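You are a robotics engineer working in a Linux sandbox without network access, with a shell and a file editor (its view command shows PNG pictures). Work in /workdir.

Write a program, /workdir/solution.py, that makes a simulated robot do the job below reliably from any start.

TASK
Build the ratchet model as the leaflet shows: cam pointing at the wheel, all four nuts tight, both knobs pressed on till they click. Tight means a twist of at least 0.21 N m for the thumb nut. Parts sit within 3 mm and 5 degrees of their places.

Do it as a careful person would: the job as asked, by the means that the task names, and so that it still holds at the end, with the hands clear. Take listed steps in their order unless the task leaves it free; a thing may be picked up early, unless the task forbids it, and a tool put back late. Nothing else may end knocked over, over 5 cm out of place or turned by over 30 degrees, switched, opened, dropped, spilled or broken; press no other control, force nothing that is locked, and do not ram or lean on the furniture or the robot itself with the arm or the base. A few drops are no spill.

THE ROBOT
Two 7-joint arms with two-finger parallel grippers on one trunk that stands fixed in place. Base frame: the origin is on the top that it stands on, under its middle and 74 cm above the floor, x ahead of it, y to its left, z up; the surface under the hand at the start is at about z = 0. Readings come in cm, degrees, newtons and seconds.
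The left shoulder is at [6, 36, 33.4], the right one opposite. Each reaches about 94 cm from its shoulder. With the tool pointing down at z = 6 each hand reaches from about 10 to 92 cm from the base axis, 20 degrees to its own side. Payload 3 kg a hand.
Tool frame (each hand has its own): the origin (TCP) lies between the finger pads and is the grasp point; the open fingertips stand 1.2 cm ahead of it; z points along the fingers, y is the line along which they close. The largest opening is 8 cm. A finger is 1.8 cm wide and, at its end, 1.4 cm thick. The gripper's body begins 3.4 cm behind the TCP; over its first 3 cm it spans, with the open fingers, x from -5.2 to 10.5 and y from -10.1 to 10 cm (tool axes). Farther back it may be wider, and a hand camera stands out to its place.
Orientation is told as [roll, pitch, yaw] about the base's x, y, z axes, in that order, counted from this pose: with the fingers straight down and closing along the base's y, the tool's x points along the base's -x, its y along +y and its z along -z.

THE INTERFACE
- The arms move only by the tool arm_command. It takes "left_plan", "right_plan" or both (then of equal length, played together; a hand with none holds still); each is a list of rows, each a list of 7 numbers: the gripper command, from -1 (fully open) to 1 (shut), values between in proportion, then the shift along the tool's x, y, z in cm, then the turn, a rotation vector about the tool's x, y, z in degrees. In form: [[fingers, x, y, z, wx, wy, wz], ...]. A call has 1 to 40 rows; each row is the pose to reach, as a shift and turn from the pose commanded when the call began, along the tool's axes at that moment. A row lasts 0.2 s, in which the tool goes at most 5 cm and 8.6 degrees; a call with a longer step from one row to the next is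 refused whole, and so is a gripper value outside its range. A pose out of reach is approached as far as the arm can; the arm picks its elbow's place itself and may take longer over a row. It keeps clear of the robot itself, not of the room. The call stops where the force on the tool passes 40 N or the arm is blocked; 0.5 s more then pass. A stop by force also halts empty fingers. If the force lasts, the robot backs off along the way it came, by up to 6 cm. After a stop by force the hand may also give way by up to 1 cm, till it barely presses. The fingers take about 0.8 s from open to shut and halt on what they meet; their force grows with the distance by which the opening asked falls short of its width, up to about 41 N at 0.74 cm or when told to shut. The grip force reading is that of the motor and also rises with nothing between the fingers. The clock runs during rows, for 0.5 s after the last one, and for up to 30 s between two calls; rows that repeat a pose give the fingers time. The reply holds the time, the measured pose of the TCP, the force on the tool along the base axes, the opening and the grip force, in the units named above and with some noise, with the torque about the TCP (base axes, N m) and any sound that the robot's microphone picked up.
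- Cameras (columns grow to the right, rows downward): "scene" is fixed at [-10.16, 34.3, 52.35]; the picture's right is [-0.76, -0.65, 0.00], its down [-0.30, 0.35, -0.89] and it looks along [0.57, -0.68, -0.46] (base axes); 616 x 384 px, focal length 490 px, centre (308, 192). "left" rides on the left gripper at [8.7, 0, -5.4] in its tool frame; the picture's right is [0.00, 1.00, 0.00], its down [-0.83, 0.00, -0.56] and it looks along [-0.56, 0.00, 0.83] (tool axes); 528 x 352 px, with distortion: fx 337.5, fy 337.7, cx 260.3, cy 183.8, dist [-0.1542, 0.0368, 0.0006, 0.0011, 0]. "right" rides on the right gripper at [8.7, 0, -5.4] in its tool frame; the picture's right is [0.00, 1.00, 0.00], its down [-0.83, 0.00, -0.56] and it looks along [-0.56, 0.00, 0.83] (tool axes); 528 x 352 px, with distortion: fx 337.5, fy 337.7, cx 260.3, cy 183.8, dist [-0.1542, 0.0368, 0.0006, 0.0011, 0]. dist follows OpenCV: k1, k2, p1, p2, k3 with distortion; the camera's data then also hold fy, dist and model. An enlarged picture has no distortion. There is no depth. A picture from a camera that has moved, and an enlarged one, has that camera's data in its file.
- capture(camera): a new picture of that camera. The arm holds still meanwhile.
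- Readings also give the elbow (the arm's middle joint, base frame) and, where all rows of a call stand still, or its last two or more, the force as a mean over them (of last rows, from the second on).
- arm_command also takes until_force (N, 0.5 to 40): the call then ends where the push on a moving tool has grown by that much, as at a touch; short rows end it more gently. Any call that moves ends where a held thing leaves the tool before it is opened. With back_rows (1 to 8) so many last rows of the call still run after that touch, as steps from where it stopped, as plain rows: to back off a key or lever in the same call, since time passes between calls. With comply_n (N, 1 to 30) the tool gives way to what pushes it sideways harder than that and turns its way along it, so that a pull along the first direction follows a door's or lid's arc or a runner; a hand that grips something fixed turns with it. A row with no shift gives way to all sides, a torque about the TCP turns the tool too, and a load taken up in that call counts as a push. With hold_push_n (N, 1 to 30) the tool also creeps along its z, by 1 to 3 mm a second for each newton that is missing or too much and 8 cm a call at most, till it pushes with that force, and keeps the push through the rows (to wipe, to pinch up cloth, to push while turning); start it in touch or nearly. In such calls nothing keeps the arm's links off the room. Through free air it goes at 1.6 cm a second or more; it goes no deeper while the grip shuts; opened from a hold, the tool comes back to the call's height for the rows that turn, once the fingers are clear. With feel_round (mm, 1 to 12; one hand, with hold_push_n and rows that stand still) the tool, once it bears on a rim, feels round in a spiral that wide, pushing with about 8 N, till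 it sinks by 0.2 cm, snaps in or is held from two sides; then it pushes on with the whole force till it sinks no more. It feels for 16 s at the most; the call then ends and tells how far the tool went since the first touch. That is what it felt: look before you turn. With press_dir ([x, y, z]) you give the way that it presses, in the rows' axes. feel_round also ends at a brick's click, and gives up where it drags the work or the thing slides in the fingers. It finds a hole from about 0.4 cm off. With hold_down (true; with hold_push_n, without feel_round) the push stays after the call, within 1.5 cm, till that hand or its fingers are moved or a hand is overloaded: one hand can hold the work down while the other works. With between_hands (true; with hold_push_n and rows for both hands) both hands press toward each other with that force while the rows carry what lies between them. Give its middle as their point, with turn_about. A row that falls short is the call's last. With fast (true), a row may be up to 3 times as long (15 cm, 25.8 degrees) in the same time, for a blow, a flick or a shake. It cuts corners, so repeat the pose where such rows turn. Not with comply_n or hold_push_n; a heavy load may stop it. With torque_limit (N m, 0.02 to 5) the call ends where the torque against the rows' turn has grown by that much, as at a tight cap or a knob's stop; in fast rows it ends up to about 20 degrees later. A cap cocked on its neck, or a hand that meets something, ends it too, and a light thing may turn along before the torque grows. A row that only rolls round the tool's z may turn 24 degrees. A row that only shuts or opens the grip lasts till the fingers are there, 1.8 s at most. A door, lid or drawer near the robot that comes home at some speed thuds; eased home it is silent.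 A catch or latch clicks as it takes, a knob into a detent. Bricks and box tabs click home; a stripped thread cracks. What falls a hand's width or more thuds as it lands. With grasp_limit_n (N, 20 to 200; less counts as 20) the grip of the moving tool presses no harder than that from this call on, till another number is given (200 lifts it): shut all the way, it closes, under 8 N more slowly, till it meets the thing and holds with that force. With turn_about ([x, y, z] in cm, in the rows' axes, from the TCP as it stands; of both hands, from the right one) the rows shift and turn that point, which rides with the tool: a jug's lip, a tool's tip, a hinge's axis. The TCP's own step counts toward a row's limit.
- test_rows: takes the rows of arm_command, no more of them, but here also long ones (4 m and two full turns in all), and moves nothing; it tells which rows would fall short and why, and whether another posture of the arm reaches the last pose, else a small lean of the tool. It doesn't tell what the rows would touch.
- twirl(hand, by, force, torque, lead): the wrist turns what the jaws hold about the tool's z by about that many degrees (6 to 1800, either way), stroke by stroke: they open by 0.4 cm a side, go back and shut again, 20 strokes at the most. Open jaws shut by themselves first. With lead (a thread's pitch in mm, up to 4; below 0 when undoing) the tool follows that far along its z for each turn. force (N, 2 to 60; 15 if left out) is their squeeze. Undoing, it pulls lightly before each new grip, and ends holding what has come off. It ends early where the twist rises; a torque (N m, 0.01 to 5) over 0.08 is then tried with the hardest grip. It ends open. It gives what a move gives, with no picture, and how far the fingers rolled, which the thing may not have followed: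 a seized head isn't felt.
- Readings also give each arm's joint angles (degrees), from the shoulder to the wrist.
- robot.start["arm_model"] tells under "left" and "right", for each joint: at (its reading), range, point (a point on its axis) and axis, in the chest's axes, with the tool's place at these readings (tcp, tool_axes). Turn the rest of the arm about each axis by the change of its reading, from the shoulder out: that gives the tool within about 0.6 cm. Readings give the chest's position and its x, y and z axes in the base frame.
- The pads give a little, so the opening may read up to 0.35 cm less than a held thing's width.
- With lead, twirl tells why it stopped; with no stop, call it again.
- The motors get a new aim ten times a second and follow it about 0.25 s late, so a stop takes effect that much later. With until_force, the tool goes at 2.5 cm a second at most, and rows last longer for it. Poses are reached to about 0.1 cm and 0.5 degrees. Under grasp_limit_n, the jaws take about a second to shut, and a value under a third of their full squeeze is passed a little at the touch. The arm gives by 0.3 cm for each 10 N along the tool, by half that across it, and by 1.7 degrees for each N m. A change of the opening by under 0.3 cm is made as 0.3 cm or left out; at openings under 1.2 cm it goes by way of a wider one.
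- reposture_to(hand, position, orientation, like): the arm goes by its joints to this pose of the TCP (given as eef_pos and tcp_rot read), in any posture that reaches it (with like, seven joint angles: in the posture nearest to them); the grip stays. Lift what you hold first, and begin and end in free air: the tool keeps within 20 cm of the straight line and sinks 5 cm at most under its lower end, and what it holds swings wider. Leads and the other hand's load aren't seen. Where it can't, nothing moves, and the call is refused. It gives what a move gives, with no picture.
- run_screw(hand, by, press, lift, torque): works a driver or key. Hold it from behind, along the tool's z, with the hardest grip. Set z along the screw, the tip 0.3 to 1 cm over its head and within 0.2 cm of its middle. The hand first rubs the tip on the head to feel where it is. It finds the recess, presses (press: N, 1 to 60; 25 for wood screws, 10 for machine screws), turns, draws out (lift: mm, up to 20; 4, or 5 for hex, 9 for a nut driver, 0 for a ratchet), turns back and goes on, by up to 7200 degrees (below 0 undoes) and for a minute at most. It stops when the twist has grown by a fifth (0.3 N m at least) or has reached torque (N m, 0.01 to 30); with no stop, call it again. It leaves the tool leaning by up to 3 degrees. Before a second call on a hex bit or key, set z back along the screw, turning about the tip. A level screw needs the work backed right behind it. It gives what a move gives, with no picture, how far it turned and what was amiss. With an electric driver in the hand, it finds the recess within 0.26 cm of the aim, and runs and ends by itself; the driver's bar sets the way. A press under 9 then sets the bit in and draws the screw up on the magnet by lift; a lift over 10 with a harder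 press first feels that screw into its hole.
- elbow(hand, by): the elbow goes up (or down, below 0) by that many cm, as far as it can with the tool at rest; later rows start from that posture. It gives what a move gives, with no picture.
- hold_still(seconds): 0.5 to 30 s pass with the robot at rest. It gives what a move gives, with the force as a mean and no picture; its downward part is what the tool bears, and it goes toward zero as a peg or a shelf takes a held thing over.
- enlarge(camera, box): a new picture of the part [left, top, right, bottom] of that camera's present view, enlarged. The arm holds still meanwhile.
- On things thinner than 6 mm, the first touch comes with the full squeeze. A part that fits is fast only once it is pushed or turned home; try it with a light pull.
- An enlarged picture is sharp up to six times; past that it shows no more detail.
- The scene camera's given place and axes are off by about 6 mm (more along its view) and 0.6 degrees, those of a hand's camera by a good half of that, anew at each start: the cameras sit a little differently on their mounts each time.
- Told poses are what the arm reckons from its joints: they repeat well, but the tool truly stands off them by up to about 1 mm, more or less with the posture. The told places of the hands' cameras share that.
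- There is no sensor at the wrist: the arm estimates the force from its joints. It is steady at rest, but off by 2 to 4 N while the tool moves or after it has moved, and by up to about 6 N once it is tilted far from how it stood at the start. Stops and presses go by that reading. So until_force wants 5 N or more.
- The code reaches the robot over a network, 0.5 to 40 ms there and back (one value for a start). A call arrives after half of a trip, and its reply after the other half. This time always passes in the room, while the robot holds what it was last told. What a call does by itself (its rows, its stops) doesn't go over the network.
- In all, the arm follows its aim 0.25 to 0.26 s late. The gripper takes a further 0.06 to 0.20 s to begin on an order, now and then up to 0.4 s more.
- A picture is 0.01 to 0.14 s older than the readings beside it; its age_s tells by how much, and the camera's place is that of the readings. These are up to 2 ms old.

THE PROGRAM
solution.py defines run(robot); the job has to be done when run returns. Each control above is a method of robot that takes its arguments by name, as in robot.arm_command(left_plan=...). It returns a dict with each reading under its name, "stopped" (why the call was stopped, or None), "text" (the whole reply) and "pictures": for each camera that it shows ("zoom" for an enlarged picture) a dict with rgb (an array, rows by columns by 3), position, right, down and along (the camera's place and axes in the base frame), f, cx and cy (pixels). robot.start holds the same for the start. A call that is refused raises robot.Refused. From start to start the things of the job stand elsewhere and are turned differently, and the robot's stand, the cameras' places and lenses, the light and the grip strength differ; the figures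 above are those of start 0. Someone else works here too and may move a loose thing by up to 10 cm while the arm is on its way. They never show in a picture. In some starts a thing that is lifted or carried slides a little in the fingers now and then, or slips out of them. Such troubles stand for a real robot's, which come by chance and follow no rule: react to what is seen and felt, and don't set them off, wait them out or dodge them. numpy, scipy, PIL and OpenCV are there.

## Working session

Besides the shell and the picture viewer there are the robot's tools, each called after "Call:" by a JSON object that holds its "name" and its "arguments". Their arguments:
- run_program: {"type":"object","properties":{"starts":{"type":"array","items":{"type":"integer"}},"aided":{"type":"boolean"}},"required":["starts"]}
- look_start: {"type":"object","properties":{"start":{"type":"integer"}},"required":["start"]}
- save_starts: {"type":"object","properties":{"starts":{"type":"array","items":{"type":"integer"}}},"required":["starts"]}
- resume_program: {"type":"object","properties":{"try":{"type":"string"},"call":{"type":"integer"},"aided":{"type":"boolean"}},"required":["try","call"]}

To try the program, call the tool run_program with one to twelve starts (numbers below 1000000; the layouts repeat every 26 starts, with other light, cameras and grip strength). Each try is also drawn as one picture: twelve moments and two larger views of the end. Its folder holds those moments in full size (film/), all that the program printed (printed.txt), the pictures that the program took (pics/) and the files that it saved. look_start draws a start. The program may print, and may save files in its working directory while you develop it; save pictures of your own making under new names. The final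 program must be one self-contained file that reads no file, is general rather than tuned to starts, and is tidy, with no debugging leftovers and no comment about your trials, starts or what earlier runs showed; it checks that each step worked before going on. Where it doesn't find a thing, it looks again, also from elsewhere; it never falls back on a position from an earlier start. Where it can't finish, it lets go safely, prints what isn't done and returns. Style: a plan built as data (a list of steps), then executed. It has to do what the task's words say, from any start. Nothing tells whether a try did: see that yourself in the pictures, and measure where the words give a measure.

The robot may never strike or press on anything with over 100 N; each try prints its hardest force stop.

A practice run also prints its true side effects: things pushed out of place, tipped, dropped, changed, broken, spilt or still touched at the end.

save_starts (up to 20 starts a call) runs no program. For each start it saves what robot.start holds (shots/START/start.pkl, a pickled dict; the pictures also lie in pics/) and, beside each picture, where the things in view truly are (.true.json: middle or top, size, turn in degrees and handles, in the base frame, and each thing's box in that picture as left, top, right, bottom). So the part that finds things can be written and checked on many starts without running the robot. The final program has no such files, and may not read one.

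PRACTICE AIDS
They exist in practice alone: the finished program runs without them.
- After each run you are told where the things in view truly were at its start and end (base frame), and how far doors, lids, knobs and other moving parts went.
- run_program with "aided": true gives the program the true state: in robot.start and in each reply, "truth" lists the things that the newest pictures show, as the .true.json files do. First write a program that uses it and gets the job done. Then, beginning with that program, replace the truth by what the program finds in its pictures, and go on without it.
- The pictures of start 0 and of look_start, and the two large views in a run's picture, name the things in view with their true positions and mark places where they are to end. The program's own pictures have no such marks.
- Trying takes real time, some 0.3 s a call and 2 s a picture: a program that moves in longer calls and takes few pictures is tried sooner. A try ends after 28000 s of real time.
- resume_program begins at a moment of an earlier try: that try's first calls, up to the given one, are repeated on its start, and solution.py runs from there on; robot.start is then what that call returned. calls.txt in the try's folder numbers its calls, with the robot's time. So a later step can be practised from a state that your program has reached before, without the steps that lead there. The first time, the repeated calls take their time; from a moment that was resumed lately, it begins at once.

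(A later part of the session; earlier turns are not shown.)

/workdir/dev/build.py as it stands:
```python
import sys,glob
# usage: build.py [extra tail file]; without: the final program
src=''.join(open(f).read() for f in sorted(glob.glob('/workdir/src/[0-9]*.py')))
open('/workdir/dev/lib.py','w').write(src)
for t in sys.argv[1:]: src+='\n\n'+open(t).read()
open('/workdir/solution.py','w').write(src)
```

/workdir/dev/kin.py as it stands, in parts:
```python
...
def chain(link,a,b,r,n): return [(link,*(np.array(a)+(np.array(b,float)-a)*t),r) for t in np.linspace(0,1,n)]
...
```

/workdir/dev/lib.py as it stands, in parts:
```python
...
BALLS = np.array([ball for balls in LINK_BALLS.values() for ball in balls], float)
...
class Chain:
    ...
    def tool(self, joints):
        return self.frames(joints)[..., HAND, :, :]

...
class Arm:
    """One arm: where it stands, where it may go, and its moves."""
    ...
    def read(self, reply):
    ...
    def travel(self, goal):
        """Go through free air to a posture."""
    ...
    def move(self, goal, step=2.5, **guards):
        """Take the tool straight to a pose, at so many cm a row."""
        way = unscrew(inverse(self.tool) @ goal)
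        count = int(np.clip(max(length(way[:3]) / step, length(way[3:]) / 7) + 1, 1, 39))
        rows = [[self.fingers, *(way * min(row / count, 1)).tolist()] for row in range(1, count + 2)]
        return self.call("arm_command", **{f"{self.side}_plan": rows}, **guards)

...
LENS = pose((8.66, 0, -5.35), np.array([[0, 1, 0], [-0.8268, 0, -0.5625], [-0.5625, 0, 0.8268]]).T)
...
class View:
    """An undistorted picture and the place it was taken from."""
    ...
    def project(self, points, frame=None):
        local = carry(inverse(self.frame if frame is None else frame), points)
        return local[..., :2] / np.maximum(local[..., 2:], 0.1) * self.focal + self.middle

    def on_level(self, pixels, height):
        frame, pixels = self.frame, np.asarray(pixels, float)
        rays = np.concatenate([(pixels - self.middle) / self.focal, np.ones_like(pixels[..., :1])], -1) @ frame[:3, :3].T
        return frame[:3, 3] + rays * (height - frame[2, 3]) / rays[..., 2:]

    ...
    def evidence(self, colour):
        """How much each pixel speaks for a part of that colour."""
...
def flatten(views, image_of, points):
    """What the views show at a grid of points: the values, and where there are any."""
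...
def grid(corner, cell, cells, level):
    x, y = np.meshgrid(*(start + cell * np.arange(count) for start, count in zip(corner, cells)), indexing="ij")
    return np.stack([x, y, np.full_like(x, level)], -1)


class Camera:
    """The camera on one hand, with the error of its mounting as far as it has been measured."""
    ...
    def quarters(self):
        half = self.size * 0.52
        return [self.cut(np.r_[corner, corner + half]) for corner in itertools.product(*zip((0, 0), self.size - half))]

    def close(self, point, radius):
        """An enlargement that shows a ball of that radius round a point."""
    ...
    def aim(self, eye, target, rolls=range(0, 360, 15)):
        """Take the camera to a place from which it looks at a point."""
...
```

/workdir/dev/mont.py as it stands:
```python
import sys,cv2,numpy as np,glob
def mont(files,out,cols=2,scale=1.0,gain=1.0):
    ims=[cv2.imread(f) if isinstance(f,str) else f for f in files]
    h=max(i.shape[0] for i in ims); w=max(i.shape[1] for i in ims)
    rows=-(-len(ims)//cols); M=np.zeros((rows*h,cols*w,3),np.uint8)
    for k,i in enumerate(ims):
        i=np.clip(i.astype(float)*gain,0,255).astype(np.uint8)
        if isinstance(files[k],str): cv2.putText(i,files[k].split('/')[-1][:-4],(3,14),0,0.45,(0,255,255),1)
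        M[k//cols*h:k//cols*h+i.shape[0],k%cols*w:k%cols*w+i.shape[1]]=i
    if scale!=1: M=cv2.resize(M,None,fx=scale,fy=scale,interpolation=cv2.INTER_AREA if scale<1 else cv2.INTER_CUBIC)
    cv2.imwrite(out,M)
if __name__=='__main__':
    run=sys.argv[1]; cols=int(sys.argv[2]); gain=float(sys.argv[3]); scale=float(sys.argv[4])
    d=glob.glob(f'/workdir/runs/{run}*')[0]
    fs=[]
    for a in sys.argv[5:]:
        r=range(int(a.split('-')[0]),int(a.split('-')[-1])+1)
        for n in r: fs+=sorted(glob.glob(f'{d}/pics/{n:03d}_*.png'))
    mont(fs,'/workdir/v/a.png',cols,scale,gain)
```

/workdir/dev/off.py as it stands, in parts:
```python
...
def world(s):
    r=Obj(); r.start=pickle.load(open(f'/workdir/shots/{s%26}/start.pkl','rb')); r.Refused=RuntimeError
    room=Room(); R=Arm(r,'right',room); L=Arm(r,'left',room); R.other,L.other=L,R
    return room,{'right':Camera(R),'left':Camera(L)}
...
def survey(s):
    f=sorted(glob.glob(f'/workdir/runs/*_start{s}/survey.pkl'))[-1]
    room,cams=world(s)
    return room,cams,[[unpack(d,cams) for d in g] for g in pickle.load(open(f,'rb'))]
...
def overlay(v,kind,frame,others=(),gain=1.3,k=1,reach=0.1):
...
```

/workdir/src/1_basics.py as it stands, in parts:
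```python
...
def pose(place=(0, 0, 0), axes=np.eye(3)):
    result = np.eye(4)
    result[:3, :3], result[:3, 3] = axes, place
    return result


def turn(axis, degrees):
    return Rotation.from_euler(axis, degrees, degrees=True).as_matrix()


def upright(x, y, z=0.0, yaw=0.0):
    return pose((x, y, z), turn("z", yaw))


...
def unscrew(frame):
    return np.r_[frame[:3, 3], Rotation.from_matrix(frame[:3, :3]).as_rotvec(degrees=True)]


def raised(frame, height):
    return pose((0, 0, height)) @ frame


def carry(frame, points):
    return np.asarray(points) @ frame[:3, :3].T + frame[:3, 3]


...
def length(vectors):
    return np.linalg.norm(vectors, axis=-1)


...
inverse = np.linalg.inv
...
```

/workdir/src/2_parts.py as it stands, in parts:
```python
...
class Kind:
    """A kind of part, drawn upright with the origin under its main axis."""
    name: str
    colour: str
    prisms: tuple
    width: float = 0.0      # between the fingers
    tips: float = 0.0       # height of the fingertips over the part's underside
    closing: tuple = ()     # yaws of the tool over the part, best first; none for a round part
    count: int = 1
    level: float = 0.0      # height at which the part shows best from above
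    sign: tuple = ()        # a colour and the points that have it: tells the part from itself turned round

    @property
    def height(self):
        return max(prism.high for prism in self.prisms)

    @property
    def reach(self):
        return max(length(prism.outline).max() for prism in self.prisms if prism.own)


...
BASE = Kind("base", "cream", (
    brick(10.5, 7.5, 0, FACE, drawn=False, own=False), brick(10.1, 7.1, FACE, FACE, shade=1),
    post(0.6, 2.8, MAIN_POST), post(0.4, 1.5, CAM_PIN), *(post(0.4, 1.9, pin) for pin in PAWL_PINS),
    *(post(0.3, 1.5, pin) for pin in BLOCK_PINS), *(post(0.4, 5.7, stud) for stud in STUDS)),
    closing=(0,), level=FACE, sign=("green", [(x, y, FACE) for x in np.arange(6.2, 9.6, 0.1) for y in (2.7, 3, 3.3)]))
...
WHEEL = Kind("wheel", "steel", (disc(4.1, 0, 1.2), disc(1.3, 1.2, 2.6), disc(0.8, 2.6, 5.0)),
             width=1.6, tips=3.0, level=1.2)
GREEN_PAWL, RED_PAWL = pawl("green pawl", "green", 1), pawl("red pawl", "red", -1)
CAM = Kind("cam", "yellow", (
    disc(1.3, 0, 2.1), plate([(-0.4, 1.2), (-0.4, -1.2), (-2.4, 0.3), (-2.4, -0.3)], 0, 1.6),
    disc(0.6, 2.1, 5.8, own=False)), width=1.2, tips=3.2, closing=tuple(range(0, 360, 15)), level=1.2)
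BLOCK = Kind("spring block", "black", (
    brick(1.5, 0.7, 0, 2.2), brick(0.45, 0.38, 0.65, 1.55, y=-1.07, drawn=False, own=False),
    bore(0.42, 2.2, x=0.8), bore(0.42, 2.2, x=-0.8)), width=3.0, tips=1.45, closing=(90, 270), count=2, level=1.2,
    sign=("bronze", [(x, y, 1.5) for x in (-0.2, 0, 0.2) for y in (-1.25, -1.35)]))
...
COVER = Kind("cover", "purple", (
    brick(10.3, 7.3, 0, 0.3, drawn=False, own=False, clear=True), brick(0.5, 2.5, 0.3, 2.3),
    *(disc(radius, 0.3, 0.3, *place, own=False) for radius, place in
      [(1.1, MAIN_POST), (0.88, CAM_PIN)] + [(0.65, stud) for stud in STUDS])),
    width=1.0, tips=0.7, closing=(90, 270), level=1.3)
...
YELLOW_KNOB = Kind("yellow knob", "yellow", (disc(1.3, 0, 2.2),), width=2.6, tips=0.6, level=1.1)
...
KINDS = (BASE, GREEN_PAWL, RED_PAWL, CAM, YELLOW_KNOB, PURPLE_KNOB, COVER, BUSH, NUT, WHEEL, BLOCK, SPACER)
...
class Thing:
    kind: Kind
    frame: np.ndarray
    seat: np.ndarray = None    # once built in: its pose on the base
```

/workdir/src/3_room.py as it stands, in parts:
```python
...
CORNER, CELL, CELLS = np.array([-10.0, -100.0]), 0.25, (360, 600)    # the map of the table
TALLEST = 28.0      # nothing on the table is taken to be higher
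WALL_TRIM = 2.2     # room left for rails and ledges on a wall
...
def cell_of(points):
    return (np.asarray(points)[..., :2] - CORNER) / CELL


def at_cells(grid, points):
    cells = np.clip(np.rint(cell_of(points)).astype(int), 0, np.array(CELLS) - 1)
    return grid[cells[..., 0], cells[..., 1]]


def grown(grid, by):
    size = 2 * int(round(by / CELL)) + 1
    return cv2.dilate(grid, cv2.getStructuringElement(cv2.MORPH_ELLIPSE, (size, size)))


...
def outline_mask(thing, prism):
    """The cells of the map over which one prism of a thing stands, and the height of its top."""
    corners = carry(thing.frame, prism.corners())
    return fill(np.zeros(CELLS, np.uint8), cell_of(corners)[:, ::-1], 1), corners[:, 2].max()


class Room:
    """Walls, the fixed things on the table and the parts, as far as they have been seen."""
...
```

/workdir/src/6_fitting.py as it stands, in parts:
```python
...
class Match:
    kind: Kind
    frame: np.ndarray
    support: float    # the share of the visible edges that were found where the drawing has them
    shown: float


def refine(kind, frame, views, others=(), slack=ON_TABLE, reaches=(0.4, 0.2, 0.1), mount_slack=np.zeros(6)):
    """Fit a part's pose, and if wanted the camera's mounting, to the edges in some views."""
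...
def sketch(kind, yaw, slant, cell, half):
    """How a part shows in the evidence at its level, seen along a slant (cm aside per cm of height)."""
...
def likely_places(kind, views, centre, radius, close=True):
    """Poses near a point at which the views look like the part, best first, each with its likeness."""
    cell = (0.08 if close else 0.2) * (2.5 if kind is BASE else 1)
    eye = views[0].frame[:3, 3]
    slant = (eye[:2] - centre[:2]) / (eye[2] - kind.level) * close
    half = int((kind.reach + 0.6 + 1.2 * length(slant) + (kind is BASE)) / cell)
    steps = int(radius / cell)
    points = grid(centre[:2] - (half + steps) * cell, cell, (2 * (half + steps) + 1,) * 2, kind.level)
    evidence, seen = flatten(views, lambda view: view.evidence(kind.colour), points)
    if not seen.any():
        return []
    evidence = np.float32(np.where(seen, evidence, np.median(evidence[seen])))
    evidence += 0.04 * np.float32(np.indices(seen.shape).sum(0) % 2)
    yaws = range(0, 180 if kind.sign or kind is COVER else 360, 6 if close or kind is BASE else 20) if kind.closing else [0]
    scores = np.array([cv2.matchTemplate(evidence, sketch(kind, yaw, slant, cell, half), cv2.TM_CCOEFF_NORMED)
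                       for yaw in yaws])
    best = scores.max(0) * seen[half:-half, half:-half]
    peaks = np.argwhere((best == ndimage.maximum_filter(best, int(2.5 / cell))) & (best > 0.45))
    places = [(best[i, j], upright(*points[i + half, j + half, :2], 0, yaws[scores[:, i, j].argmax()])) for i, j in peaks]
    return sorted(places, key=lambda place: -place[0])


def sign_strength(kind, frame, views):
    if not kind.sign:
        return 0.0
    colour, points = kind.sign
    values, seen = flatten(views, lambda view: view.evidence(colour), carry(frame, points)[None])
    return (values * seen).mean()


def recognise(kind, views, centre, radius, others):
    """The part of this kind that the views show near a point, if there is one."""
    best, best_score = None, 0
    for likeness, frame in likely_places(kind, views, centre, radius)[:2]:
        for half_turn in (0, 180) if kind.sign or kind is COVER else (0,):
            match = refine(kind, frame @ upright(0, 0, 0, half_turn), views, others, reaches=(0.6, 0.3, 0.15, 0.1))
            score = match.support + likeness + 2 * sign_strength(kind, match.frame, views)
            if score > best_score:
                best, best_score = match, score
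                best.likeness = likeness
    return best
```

```bash
cd /workdir && python3 - <<'E'
s=open('src/6_fitting.py').read()
a=s.index("    scores = np.array([cv2.matchTemplate"); b=s.index("def sign_strength")
s=s[:a]+'''    sketches = [sketch(kind, yaw, slant, cell, half) for yaw in yaws]
    scores = np.array([cv2.matchTemplate(evidence, image, cv2.TM_CCOEFF_NORMED) for image in sketches])
    best, places = scores.max(0) * seen[half:-half, half:-half], []
    for i, j in np.argwhere((best == ndimage.maximum_filter(best, int(2.5 / cell))) & (best > 0.45)):
        which = scores[:, i, j].argmax()
        contrast = best[i, j] * evidence[i:i + 2 * half + 1, j:j + 2 * half + 1].std() / sketches[which].std()
        if contrast > (0.08 if kind.colour == "steel" else 0.4):
            places.append((best[i, j], upright(*points[i + half, j + half, :2], 0, yaws[which])))
    return sorted(places, key=lambda place: -place[0])


'''+s[b:]
a=s.index("def recognise")
s=s[:a]+'''def recognise(kind, views, centre, radius, others):
    """The best match for this kind among what the views show near a point, or None."""
    matches = []
    for likeness, frame in likely_places(kind, views, centre, radius)[:2]:
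        for half_turn in (0, 180) if kind.sign or kind is COVER else (0,):
            match = refine(kind, frame @ upright(0, 0, 0, half_turn), views, others, reaches=(0.6, 0.3, 0.15, 0.1))
            match.score = match.support + likeness + 2 * sign_strength(kind, match.frame, views)
            matches.append(match)
    return max(matches, key=lambda match: match.score, default=None)
'''
s=s.replace("    shown: float\n","    shown: float\n    score: float = 0.0\n")
open('src/6_fitting.py','w').write(s)
s=open('src/2_parts.py').read()
s=s.replace('''    @property
    def reach(self):''','''    @property
    def middle(self):
        corners = np.vstack([prism.outline for prism in self.prisms if prism.own])
        return np.r_[(corners.min(0) + corners.max(0)) / 2, self.level]

    @property
    def reach(self):''')
s=s.replace("    seat: np.ndarray = None    # once","    support: float = 0.0\n    seat: np.ndarray = None    # once")
open('src/2_parts.py','w').write(s)
E
cat > src/7_scene.py <<'E'


# ---------------------------------------------------------------- the survey of the table

MAP = grid(CORNER, CELL, CELLS, 0)
WORK_WIDTH = 90.0    # the stretch of table, from the side wall on, that is searched


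def table_masks(views):
    """From one place: where bare table shows on the map, where something warmer does, and what shows at all."""
    tones, seen = flatten(views, lambda view: view.tones, MAP)
    tones = cv2.GaussianBlur(np.float32(tones), (0, 0), 1.3)
    warm, green = np.moveaxis(tones[..., 1:] - views[0].camera.tint, -1, 0)
    even = np.hypot(*np.gradient(tones[..., 0])) < 0.035
    plain = np.uint8(seen & even & (warm > -0.08) & (warm < 0.05) & (np.abs(green) < 0.045))
    labels, count = ndimage.label(cv2.morphologyEx(plain, cv2.MORPH_OPEN, np.ones((4, 4))))
    large = np.flatnonzero(np.bincount(labels.ravel())[1:] * CELL ** 2 > 80) + 1
    return np.isin(labels, large), seen & (warm > 0.1), seen


def bulky(mask):
    """The parts of a mask that are wider than any loose part."""
    return grown(1 - grown(np.uint8(~mask), 4.75), 5.25) & mask


def side_wall(bare, warm):
    """The straight line at which the table gives way to the wall on the robot's right."""
    along, best = np.arange(0, 70, 1.0), (0, None)
    for yaw in np.arange(-8, 8.1, 0.5):
        normal, run = turn("z", yaw)[:2, 1], turn("z", yaw)[:2, 0]
        offsets = np.arange(-96, -44, CELL)
        line = offsets[:, None, None] * normal + along[:, None] * run

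        def band(mask, distances):
            return np.mean([at_cells(mask, line + distance * normal) for distance in distances], 0)
        scores = (band(bare, (1.5, 2.5, 3.5)) * band(warm, (-0.25, -1, -3)) * (1 - band(warm, (0.25, 0.75)))).sum(1)
        best = max(best, (scores.max(), (normal, offsets[scores.argmax()] + 0.3)), key=lambda pair: pair[0])
    return best[1] if best[0] > 12 else None


class Scene:
    """What is known about the table, and the looking that keeps it up to date."""

    def __init__(self, room):
        self.room, self.stations = room, []

    def things(self, kind):
        return [thing for thing in self.room.things if thing.kind is kind]

    def others(self, thing):
        return [other for other in self.room.things if other is not thing]

    def look_from(self, camera, eye, target):
        camera.aim(eye, target)
        views = camera.quarters()
        if camera.tint is None:
            tones, seen = flatten(views, lambda view: view.tones, grid((14, -46), 0.5, (70, 90), 0))
            colours = tones[seen][:, 1:]
            camera.tint = np.median(colours, 0)
            for reach in (0.1, 0.05, 0.03):
                camera.tint = np.median(colours[length(colours - camera.tint) < reach], 0)
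        self.stations.append(views)
        return views

    def chart(self):
        """Draw the walls and the fixed things into the room from all survey pictures."""
        bare, warm, seen = (np.any(masks, 0) for masks in zip(*map(table_masks, self.stations)))
        wall = side_wall(bare, warm & ~bare)
        if wall is None:
            return False
        normal, offset = wall
        ahead = np.array([normal[1], -normal[0]])
        beside, before = MAP[..., :2] @ normal - offset, MAP[..., :2] @ ahead
        depth = max(np.percentile(before[bare & (beside > 1) & (beside < 20)], 99.5), 68)
        self.room.walls = [wall, (-ahead, -depth)]
        parts = np.zeros(CELLS, np.uint8)
        for thing in self.room.things:
            for prism in thing.kind.prisms:
                parts |= outline_mask(thing, prism)[0]
        free = bare | (grown(parts, 1.5) > 0) | (beside < 4) | (before > depth - 2) | (before < 14)
        free |= ~seen & (before < 40) & (beside < 70)
        inside = ndimage.distance_transform_edt(bulky(~free)) * CELL
        self.room.fixtures = np.float32(np.where(inside > 0, np.minimum(3 + 5 * inside, TALLEST), 0))
        return True

    def explained(self, view, point, without=None):
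        """Whether a point lies, in a view, on a thing that is already known."""
        pixel, margin = view.project(point), 0.5 * view.focal / length(point - view.frame[:3, 3])
        return any(cv2.pointPolygonTest(cv2.convexHull(np.float32(view.project(carry(thing.frame, prism.corners())))),
                                        tuple(map(float, pixel)), True) > -margin
                   for thing in self.others(without) for prism in thing.kind.prisms)

    def identify(self, camera, views, kind, frame, without=None):
        """Enlarge a likely place and tell which part of that colour stands there."""
        middle = carry(frame, kind.middle)
        views = [camera.close(middle, 7 if kind in (BASE, COVER) else kind.reach + 2.5)] + views * (kind in (BASE, COVER))
        matches = [recognise(rival, views, middle, 2 + length(rival.middle[:2]), self.others(without))
                   for rival in KINDS if rival.colour == kind.colour]
        best = max(filter(None, matches), key=lambda match: match.score, default=None)
        if DEBUG: DEBUG('identify', views, kind, frame, matches)
        return best if best and best.support > 0.55 and best.shown > 0.55 else None

    def candidates(self, views, kind, without=None):
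        eye = views[0].frame[:3, 3]
        bare, _, seen = table_masks(views)
        fixed = 1 - grown(1 - bulky(~bare & seen), 1.5)
        normal, offset = self.room.walls[0]
        for _, frame in likely_places(kind, views, views[0].on_level(self.centre_of(views), 0), eye[2], close=False):
            middle = carry(frame, kind.middle)
            in_area = 0 < middle[0] < 72 and 0 < middle[:2] @ normal - offset < WORK_WIDTH
            if in_area and (kind is BASE or not at_cells(fixed, middle)) and not self.explained(views[0], middle, without):
                yield frame

    @staticmethod
    def centre_of(views):
        return views[0].middle

    def scan(self, camera, views):
        """Add the parts that the views show and that are not known yet."""
        for kind in KINDS:
            for frame in itertools.islice(self.candidates(views, kind), kind.count + 2):
                if sum(thing.support > 0.75 for thing in self.things(kind)) >= kind.count:
                    break
                match = self.identify(camera, views, kind, frame)
                if match and not self.explained(views[0], carry(match.frame, match.kind.middle)):
                    self.room.things.append(Thing(match.kind, match.frame, match.support))
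                    for doubtful in sorted(self.things(match.kind), key=lambda thing: -thing.support)[match.kind.count:]:
                        self.room.things.remove(doubtful)

    def missing(self):
        return [kind.name for kind in KINDS if len(self.things(kind)) < kind.count]
DEBUG=None
E
cat > dev/tail_survey.py <<'E'
import pickle,time
def pack(v):
    return dict(png=cv2.imencode('.png',v.rgb)[1],tool=v.tool,opening=v.opening,joints=v.joints,other=v.other_joints,focal=v.focal,middle=v.middle,side=v.camera.arm.side,mount=v.camera.mount.copy())
LOG=[]
def DEBUG(tag,views,kind,frame,matches):
    LOG.append(dict(tag=tag,view=pack(views[0]),kind=kind.name,frame=frame,matches=[(m.kind.name,m.frame,m.support,m.shown,m.score) for m in matches if m]))
def run(robot):
    room=Room(); R=Arm(robot,'right',room); L=Arm(robot,'left',room); R.other,L.other=L,R
    C=Camera(R); S=Scene(room); t=time.time()
    balls=np.vstack([a.chain.balls(a.joints) for a in (R,L)]); rad=np.tile(BALLS[:,3],2)
    room.walls=[(np.array([0,1.]),min(-52,(balls[:,1]-rad).min()-WALL_TRIM-1)),(np.array([-1.,0]),-max(72,(balls[:,0]+rad).max()+WALL_TRIM+1))]
    for a in (L,R):
        if a.tool[2,3]<34: a.move(raised(a.tool,34-a.tool[2,3]),until_force=15)
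        a.travel(a.rest)
    room.walls=[(np.array([0,1.]),-52),(np.array([-1.,0]),-72)]
    views=S.look_from(C,(34,-36,52),(36,-46,0))
    bare,warm,_=table_masks(views); room.walls[0]=side_wall(bare,warm); W=room.walls[0][1]
    S.scan(C,views)
    for x,y,tx,ty in ((32,42,34,40),(34,70,36,70),(22,55,14,55),(26,18,18,14),(52,15,56,11)):
        try: views=S.look_from(C,(x,W+y,48),(tx,W+ty,0))
        except Trouble as e: print(x,y,e); continue
        S.scan(C,views)
    S.chart()
    print('walls',[(round(float(np.degrees(np.arctan2(n[1],n[0]))),1),round(float(o),1)) for n,o in room.walls],'missing',S.missing(),len(LOG),'%.0fs'%(time.time()-t))
    pickle.dump([[pack(v) for v in g] for g in S.stations],open('survey.pkl','wb'))
    pickle.dump(dict(log=LOG,things=[(t.kind.name,t.frame,t.support) for t in room.things],walls=room.walls,fixtures=room.fixtures),open('log.pkl','wb'))
E
python3 dev/build.py dev/tail_survey.py
```

```text
(no output)
```

Call:
{"name": "run_program", "arguments": {"starts": [0,5,2]}}

```text
start 0: the program ran to its end; ended at 55 s after 107 calls; force stops 0; side effects: none; picture: runs/012_start0/film.png
truly, at the start (base frame, cm): ratchet model base middle [33.4, -42.2, 3.7], turned -89.0 degrees; wide bronze bush middle [19.8, -37.3, 0.5], turned -49.0 degrees; toothed ratchet wheel middle [27.8, -16.1, 2.5], turned 102.0 degrees; green model pawl middle [27.2, -77.3, 1.1], turned 55.0 degrees; red model pawl middle [33.8, -71.2, 1.1], turned -111.0 degrees; yellow selector cam middle [12.8, -13.1, 2.9], turned -138.0 degrees; black spring block middle [55.3, -72.3, 1.1], turned 177.0 degrees; black spring block middle [47.4, -42.3, 1.1], turned 41.0 degrees; cover spacer middle [22.4, -54.4, 1.9], turned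 57.0 degrees; cover spacer middle [63.8, -71.9, 1.9], turned -97.0 degrees; cover spacer middle [11.2, -66.9, 1.9], turned 141.0 degrees; cover spacer middle [22.0, -73.1, 1.9], turned 87.0 degrees; clear model cover middle [42.5, -17.0, 1.2], turned -90.0 degrees; thumb nut middle [29.7, -57.6, 0.8], turned 49.0 degrees; thumb nut middle [42.6, -64.1, 0.8], turned -23.0 degrees; thumb nut middle [33.8, -63.1, 0.8], turned -111.0 degrees
truly, at the end (base frame, cm): ratchet model base middle [33.4, -42.2, 3.7], turned -89.0 degrees; wide bronze bush middle [19.8, -37.3, 0.5], turned -49.0 degrees; toothed ratchet wheel middle [27.8, -16.1, 2.5], turned 102.0 degrees; green model pawl middle [27.2, -77.3, 1.1], turned 55.0 degrees; red model pawl middle [33.8, -71.2, 1.1], turned -111.0 degrees; yellow selector cam middle [12.8, -13.1, 2.9], turned -138.0 degrees; black spring block middle [55.3, -72.3, 1.1], turned 177.0 degrees; black spring block middle [47.4, -42.3, 1.1], turned 41.0 degrees; cover spacer middle [22.4, -54.4, 1.9], turned 57.0 degrees; cover spacer middle [63.8, -71.9, 1.9], turned -97.0 degrees; cover spacer middle [22.0, -73.1, 1.9], turned 87.0 degrees; clear model cover middle [42.5, -17.0, 1.2], turned -90.0 degrees; thumb nut middle [29.7, -57.6, 0.8], turned 49.0 degrees; thumb nut middle [42.6, -64.1, 0.8], turned -23.0 degrees; thumb nut middle [33.8, -63.1, 0.8], turned -111.0 degrees; thumb nut middle [43.2, -78.5, 0.8], turned -104.0 degrees
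walls [(90.0, -82.5), (180.0, -70.2)] missing ['thumb nut', 'wheel'] 64 68s

start 5: the program ran to its end; ended at 51 s after 104 calls; force stops 0; side effects: none; picture: runs/012_start5/film.png
truly, at the start (base frame, cm): ratchet model base middle [19.7, -15.9, 3.7], turned -173.0 degrees; wide bronze bush middle [8.7, 0.5, 0.5], turned 148.0 degrees; toothed ratchet wheel middle [19.4, 1.4, 2.5], turned 130.0 degrees; green model pawl middle [42.5, -15.9, 1.1], turned 175.0 degrees; red model pawl middle [28.1, -43.1, 1.1], turned 41.0 degrees; yellow selector cam middle [29.6, 4.9, 2.9], turned -69.0 degrees; black spring block middle [47.2, -30.1, 1.1], turned -46.0 degrees; black spring block middle [51.5, -45.1, 1.1], turned 101.0 degrees; cover spacer middle [19.5, -27.4, 1.9], turned -64.0 degrees; cover spacer middle [39.6, -46.7, 1.9], turned 59.0 degrees; cover spacer middle [37.2, -9.5, 1.9], turned -109.0 degrees; cover spacer middle [34.4, -35.6, 1.9], turned -15.0 degrees; clear model cover middle [42.7, 14.7, 1.2], turned -89.0 degrees; thumb nut middle [31.3, -30.8, 0.8], turned 89.0 degrees; thumb nut middle [41.2, -33.1, 0.8], turned 139.0 degrees; thumb nut middle [22.9, -32.8, 0.8], turned -138.0 degrees
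truly, at the end (base frame, cm): ratchet model base middle [19.7, -15.9, 3.7], turned -173.0 degrees; wide bronze bush middle [8.7, 0.5, 0.5], turned 148.0 degrees; toothed ratchet wheel middle [19.4, 1.4, 2.5], turned 130.0 degrees; green model pawl middle [42.5, -15.9, 1.1], turned 175.0 degrees; red model pawl middle [28.1, -43.1, 1.1], turned 41.0 degrees; yellow selector cam middle [29.6, 4.9, 2.9], turned -69.0 degrees; black spring block middle [47.2, -30.1, 1.1], turned -46.0 degrees; black spring block middle [51.5, -45.1, 1.1], turned 101.0 degrees; cover spacer middle [19.5, -27.4, 1.9], turned -64.0 degrees; cover spacer middle [39.6, -46.7, 1.9], turned 59.0 degrees; cover spacer middle [37.2, -9.5, 1.9], turned -109.0 degrees; cover spacer middle [34.4, -35.6, 1.9], turned -15.0 degrees; clear model cover middle [42.7, 14.7, 1.2], turned -89.0 degrees; thumb nut middle [31.3, -30.8, 0.8], turned 89.0 degrees; thumb nut middle [41.2, -33.1, 0.8], turned 139.0 degrees; thumb nut middle [22.9, -32.8, 0.8], turned -138.0 degrees
walls [(89.5, -52.5), (179.5, -73.1)] missing [] 62 65s

start 2: the program ran to its end; ended at 47 s after 107 calls; force stops 0; side effects: none; picture: runs/012_start2/film.png
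truly, at the start (base frame, cm): ratchet model base middle [22.5, -36.0, 3.7], turned 83.0 degrees; wide bronze bush middle [27.8, -18.7, 0.5], turned 30.0 degrees; toothed ratchet wheel middle [16.4, -11.6, 2.5], turned 52.0 degrees; green model pawl middle [56.8, -65.0, 1.1], turned 47.0 degrees; red model pawl middle [36.5, -45.9, 1.1], turned -133.0 degrees; yellow selector cam middle [25.9, -6.3, 2.9], turned 65.0 degrees; black spring block middle [44.9, -43.7, 1.1], turned 135.0 degrees; cover spacer middle [45.3, -70.4, 1.9], turned 12.0 degrees; cover spacer middle [29.4, -58.3, 1.9], turned -65.0 degrees; cover spacer middle [65.3, -63.2, 1.9], turned 17.0 degrees; clear model cover middle [42.3, -5.2, 1.2], turned -96.0 degrees; thumb nut middle [38.3, -33.2, 0.8], turned 87.0 degrees; thumb nut middle [39.0, -53.5, 0.8], turned -110.0 degrees; thumb nut middle [34.6, -61.7, 0.8], turned -4.0 degrees; big purple knob middle [35.9, -26.8, 1.6], turned 83.0 degrees; small yellow knob middle [47.7, -32.6, 1.1], turned 116.0 degrees
truly, at the end (base frame, cm): ratchet model base middle [22.5, -36.0, 3.7], turned 83.0 degrees; wide bronze bush middle [27.8, -18.7, 0.5], turned 30.0 degrees; toothed ratchet wheel middle [16.4, -11.6, 2.5], turned 52.0 degrees; green model pawl middle [56.8, -65.0, 1.1], turned 47.0 degrees; red model pawl middle [36.5, -45.9, 1.1], turned -133.0 degrees; yellow selector cam middle [25.9, -6.3, 2.9], turned 65.0 degrees; black spring block middle [44.9, -43.7, 1.1], turned 135.0 degrees; black spring block middle [20.7, -58.0, 1.1], turned 62.0 degrees; cover spacer middle [45.3, -70.4, 1.9], turned 12.0 degrees; cover spacer middle [16.3, -50.3, 1.9], turned -62.0 degrees; cover spacer middle [29.4, -58.3, 1.9], turned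 -65.0 degrees; cover spacer middle [65.3, -63.2, 1.9], turned 17.0 degrees; clear model cover middle [42.3, -5.2, 1.2], turned -96.0 degrees; thumb nut middle [38.3, -33.2, 0.8], turned 87.0 degrees; thumb nut middle [39.0, -53.5, 0.8], turned -110.0 degrees; thumb nut middle [34.6, -61.7, 0.8], turned -4.0 degrees
walls [(90.0, -73.2), (180.0, -72.8)] missing ['spacer'] 65 65s
```

```bash
cd /workdir && cat >> dev/off.py <<'E'
KN={k.name:k for k in KINDS}
def lastrun(s): return sorted(glob.glob(f'/workdir/runs/*_start{s}'))[-1]
def mapimg(s,D):
    room,cams,G=survey(s); top=0;n=0
    for g in G:
        a,seen=flatten(g,lambda v:v.smooth,MAP); top=top+a*seen[...,None]; n=n+seen
    im=np.clip(top/np.maximum(n,1)[...,None]*1.3,0,255)[...,::-1].astype('u1').copy()
    f=D['fixtures']>0; im[f]=im[f]*0.6+np.array([0,0,90])
    for nrm,o in D['walls']: im[np.abs(MAP[...,:2]@nrm-o)<.2]=(0,255,255)
    for name,fr,sup in D['things']:
        for p in KN[name].prisms:
            cv2.polylines(im,[np.int32(cell_of(carry(fr,p.corners([0])))[:,::-1]*16)],True,(255,255,0),1,shift=4)
    return im[::-1,::-1].copy()
E
cat > dev/t.py <<'E'
import sys; sys.path.insert(0,'/workdir/dev')
from off import *
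ims=[]
for s in (0,5,2):
    D=pickle.load(open(lastrun(s)+'/log.pkl','rb')); ims.append(mapimg(s,D))
    print(s,[(n[:6],round(float(u),2)) for n,f,u in D['things']])
    from collections import Counter
    print(Counter(l['kind'] for l in D['log']))
    if s!=5:
      for l in D['log']:
        if l['kind'] in(('wheel','thumb nut') if s==0 else ('spacer',)): print('  ',l['kind'],l['frame'][:2,3].round(),[(m[0][:5],round(float(m[2]),2),round(float(m[3]),2)) for m in l['matches']])
mont(ims,'/workdir/v/a.png',3)
E
python3 dev/t.py
```

```text
0 [('yellow', 0.56), ('purple', 0.67), ('bush', 0.82), ('thumb ', 0.93), ('spring', 0.73), ('spacer', 0.84), ('spacer', 0.8), ('base', 1.0), ('red pa', 0.87), ('thumb ', 0.88), ('cam', 0.63), ('cover', 0.78), ('green ', 0.93), ('thumb ', 0.91), ('spring', 0.55), ('spacer', 0.94), ('spacer', 0.77)]
Counter({'spring block': 23, 'wheel': 13, 'spacer': 8, 'cam': 4, 'thumb nut': 4, 'cover': 3, 'base': 2, 'yellow knob': 2, 'purple knob': 2, 'bush': 1, 'red pawl': 1, 'green pawl': 1})
   thumb nut [ 43. -64.] [('bush', 0.43, 1.0), ('thumb', 0.93, 1.0)]
   thumb nut [ 12. -12.] [('bush', 0.4, 1.0), ('thumb', 0.24, 1.0)]
   wheel [  7. -50.] []
   wheel [  3. -16.] []
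   wheel [ 27. -69.] []
   thumb nut [ 34. -63.] [('bush', 0.37, 1.0), ('thumb', 0.88, 1.0)]
   wheel [52. -5.] []
   wheel [  8. -53.] []
   wheel [ 10. -22.] []
   wheel [15.  2.] []
   wheel [ 55. -26.] [('wheel', 0.25, 0.76)]
   wheel [40. -5.] []
   wheel [ 27. -69.] [('wheel', 0.0, 0.0)]
   thumb nut [ 43. -78.] [('bush', 0.31, 1.0), ('thumb', 0.91, 1.0)]
   wheel [ 61. -78.] []
   wheel [ 19. -68.] []
   wheel [ 27. -70.] []
5 [('base', 0.84), ('red pa', 0.89), ('yellow', 0.62), ('thumb ', 0.86), ('thumb ', 0.75), ('thumb ', 0.78), ('thumb ', 0.87), ('spring', 0.63), ('spacer', 0.74), ('spacer', 0.96), ('spacer', 0.82), ('spacer', 0.99), ('green ', 0.77), ('cam', 0.78), ('purple', 0.65), ('bush', 0.81), ('wheel', 0.62), ('spring', 0.63), ('cover', 0.81)]
Counter({'spring block': 23, 'wheel': 18, 'spacer': 5, 'bush': 4, 'green pawl': 3, 'thumb nut': 3, 'cam': 2, 'base': 1, 'red pawl': 1, 'purple knob': 1, 'cover': 1})
2 [('base', 1.0), ('green ', 0.84), ('red pa', 0.91), ('yellow', 0.62), ('purple', 0.67), ('bush', 0.81), ('thumb ', 0.91), ('thumb ', 0.91), ('thumb ', 0.8), ('wheel', 0.63), ('spring', 0.74), ('spacer', 1.0), ('cam', 0.63), ('thumb ', 0.85), ('spring', 0.68), ('spacer', 0.97), ('spacer', 0.89), ('cover', 0.8)]
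Counter({'spring block': 24, 'wheel': 16, 'spacer': 8, 'cam': 4, 'thumb nut': 4, 'purple knob': 2, 'cover': 2, 'base': 1, 'green pawl': 1, 'red pawl': 1, 'yellow knob': 1, 'bush': 1})
   spacer [ 34. -61.] [('space', 0.3, 1.0)]
   spacer [ 45. -71.] [('space', 1.0, 1.0)]
   spacer [  6. -44.] []
   spacer [ 29. -59.] [('space', 0.97, 1.0)]
   spacer [ 65. -64.] [('space', 0.89, 0.61)]
   spacer [ 55. -46.] []
   spacer [  6. -28.] []
   spacer [  6. -45.] []
```

View /workdir/v/a.png

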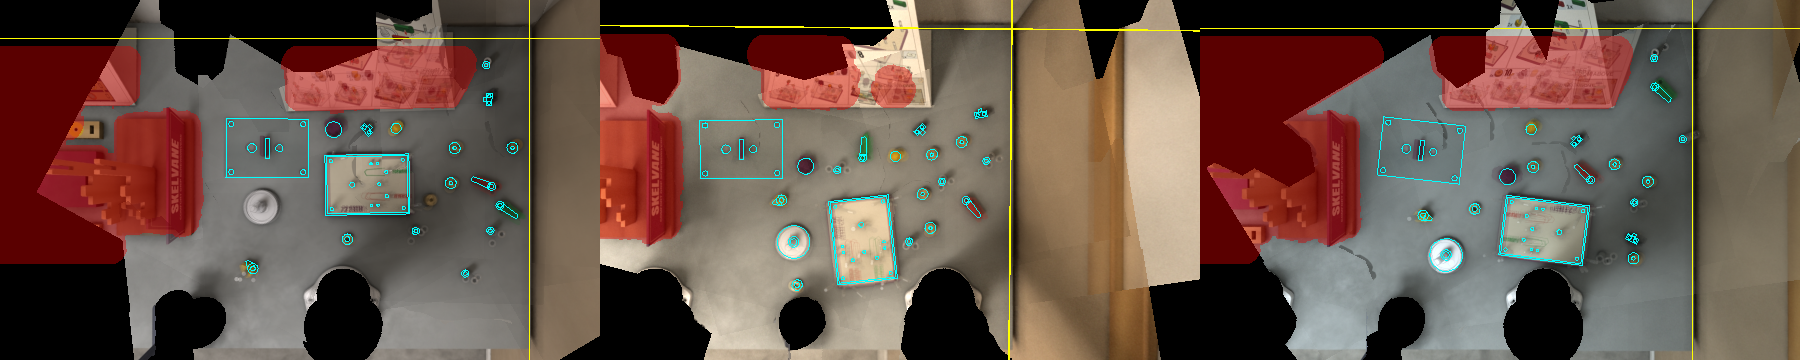

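```bash
cd /workdir && cat > dev/t.py <<'E'
import sys; sys.path.insert(0,'/workdir/dev')
from off import *
room,cams=world(7); C=cams['right']; C.mount=np.load('dev/cal007.npy')[:6]; C.tint=np.array([.02,.0])
L=pickle.load(open('runs/009_start7/log.pkl','rb'))
def V(l):
    p=l['pic']; v=View.__new__(View); v.camera=C; v.opening=8; v.rgb=p['rgb']; v.size=np.array(v.rgb.shape[1::-1]); v.focal=p['f']; v.middle=np.array([p['cx'],p['cy']])-.5
    v.tool=pose(p['position'],Rotation.from_matrix(np.stack([p['right'],p['down'],p['along']],1)).as_matrix())@inverse(LENS); v.__dict__['unblocked']=np.ones(v.size[::-1],'f4'); return v
ims=[]
for tag,kind in (('wheelz',WHEEL),('camz',CAM),('blockz',BLOCK),('yknobz',YELLOW_KNOB),('greenz',GREEN_PAWL),('coverz',COVER)):
    ls=[l for l in L if l['tag']==tag]; vs=[V(l) for l in ls]
    m=recognise(kind,vs[:1],np.array(ls[0]['Q'],float),3,[]); m=refine(kind,m.frame,vs,slack=(1,1,.2,0,0,10))
    print(kind.name,unscrew(m.frame),m.support)
    for v in (vs[0],vs[1],vs[-1]): ims.append(overlay(v,kind,m.frame))
mont(ims[:12],'v/a.png',3); mont(ims[12:],'v/b.png',3)
E
python3 dev/t.py
```

```text
wheel [18.82  9.46 -0.12  0.    0.    6.05] 0.7436619718309859
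cam [ 27.88  25.89  -0.11   0.     0.   -44.57] 0.6518624641833811
spring block [  18.     -3.93   -0.14   -0.     -0.   -136.07] 0.6346863468634686
yellow knob [ 48.7  -23.82  -0.24   0.     0.   -13.43] 0.5768261964735516
green pawl [ 34.17 -35.16  -0.18   0.     0.   -15.63] 0.8515007898894155
cover [ 42.94  14.46   0.07  -0.    -0.   -92.95] 0.794392523364486
```

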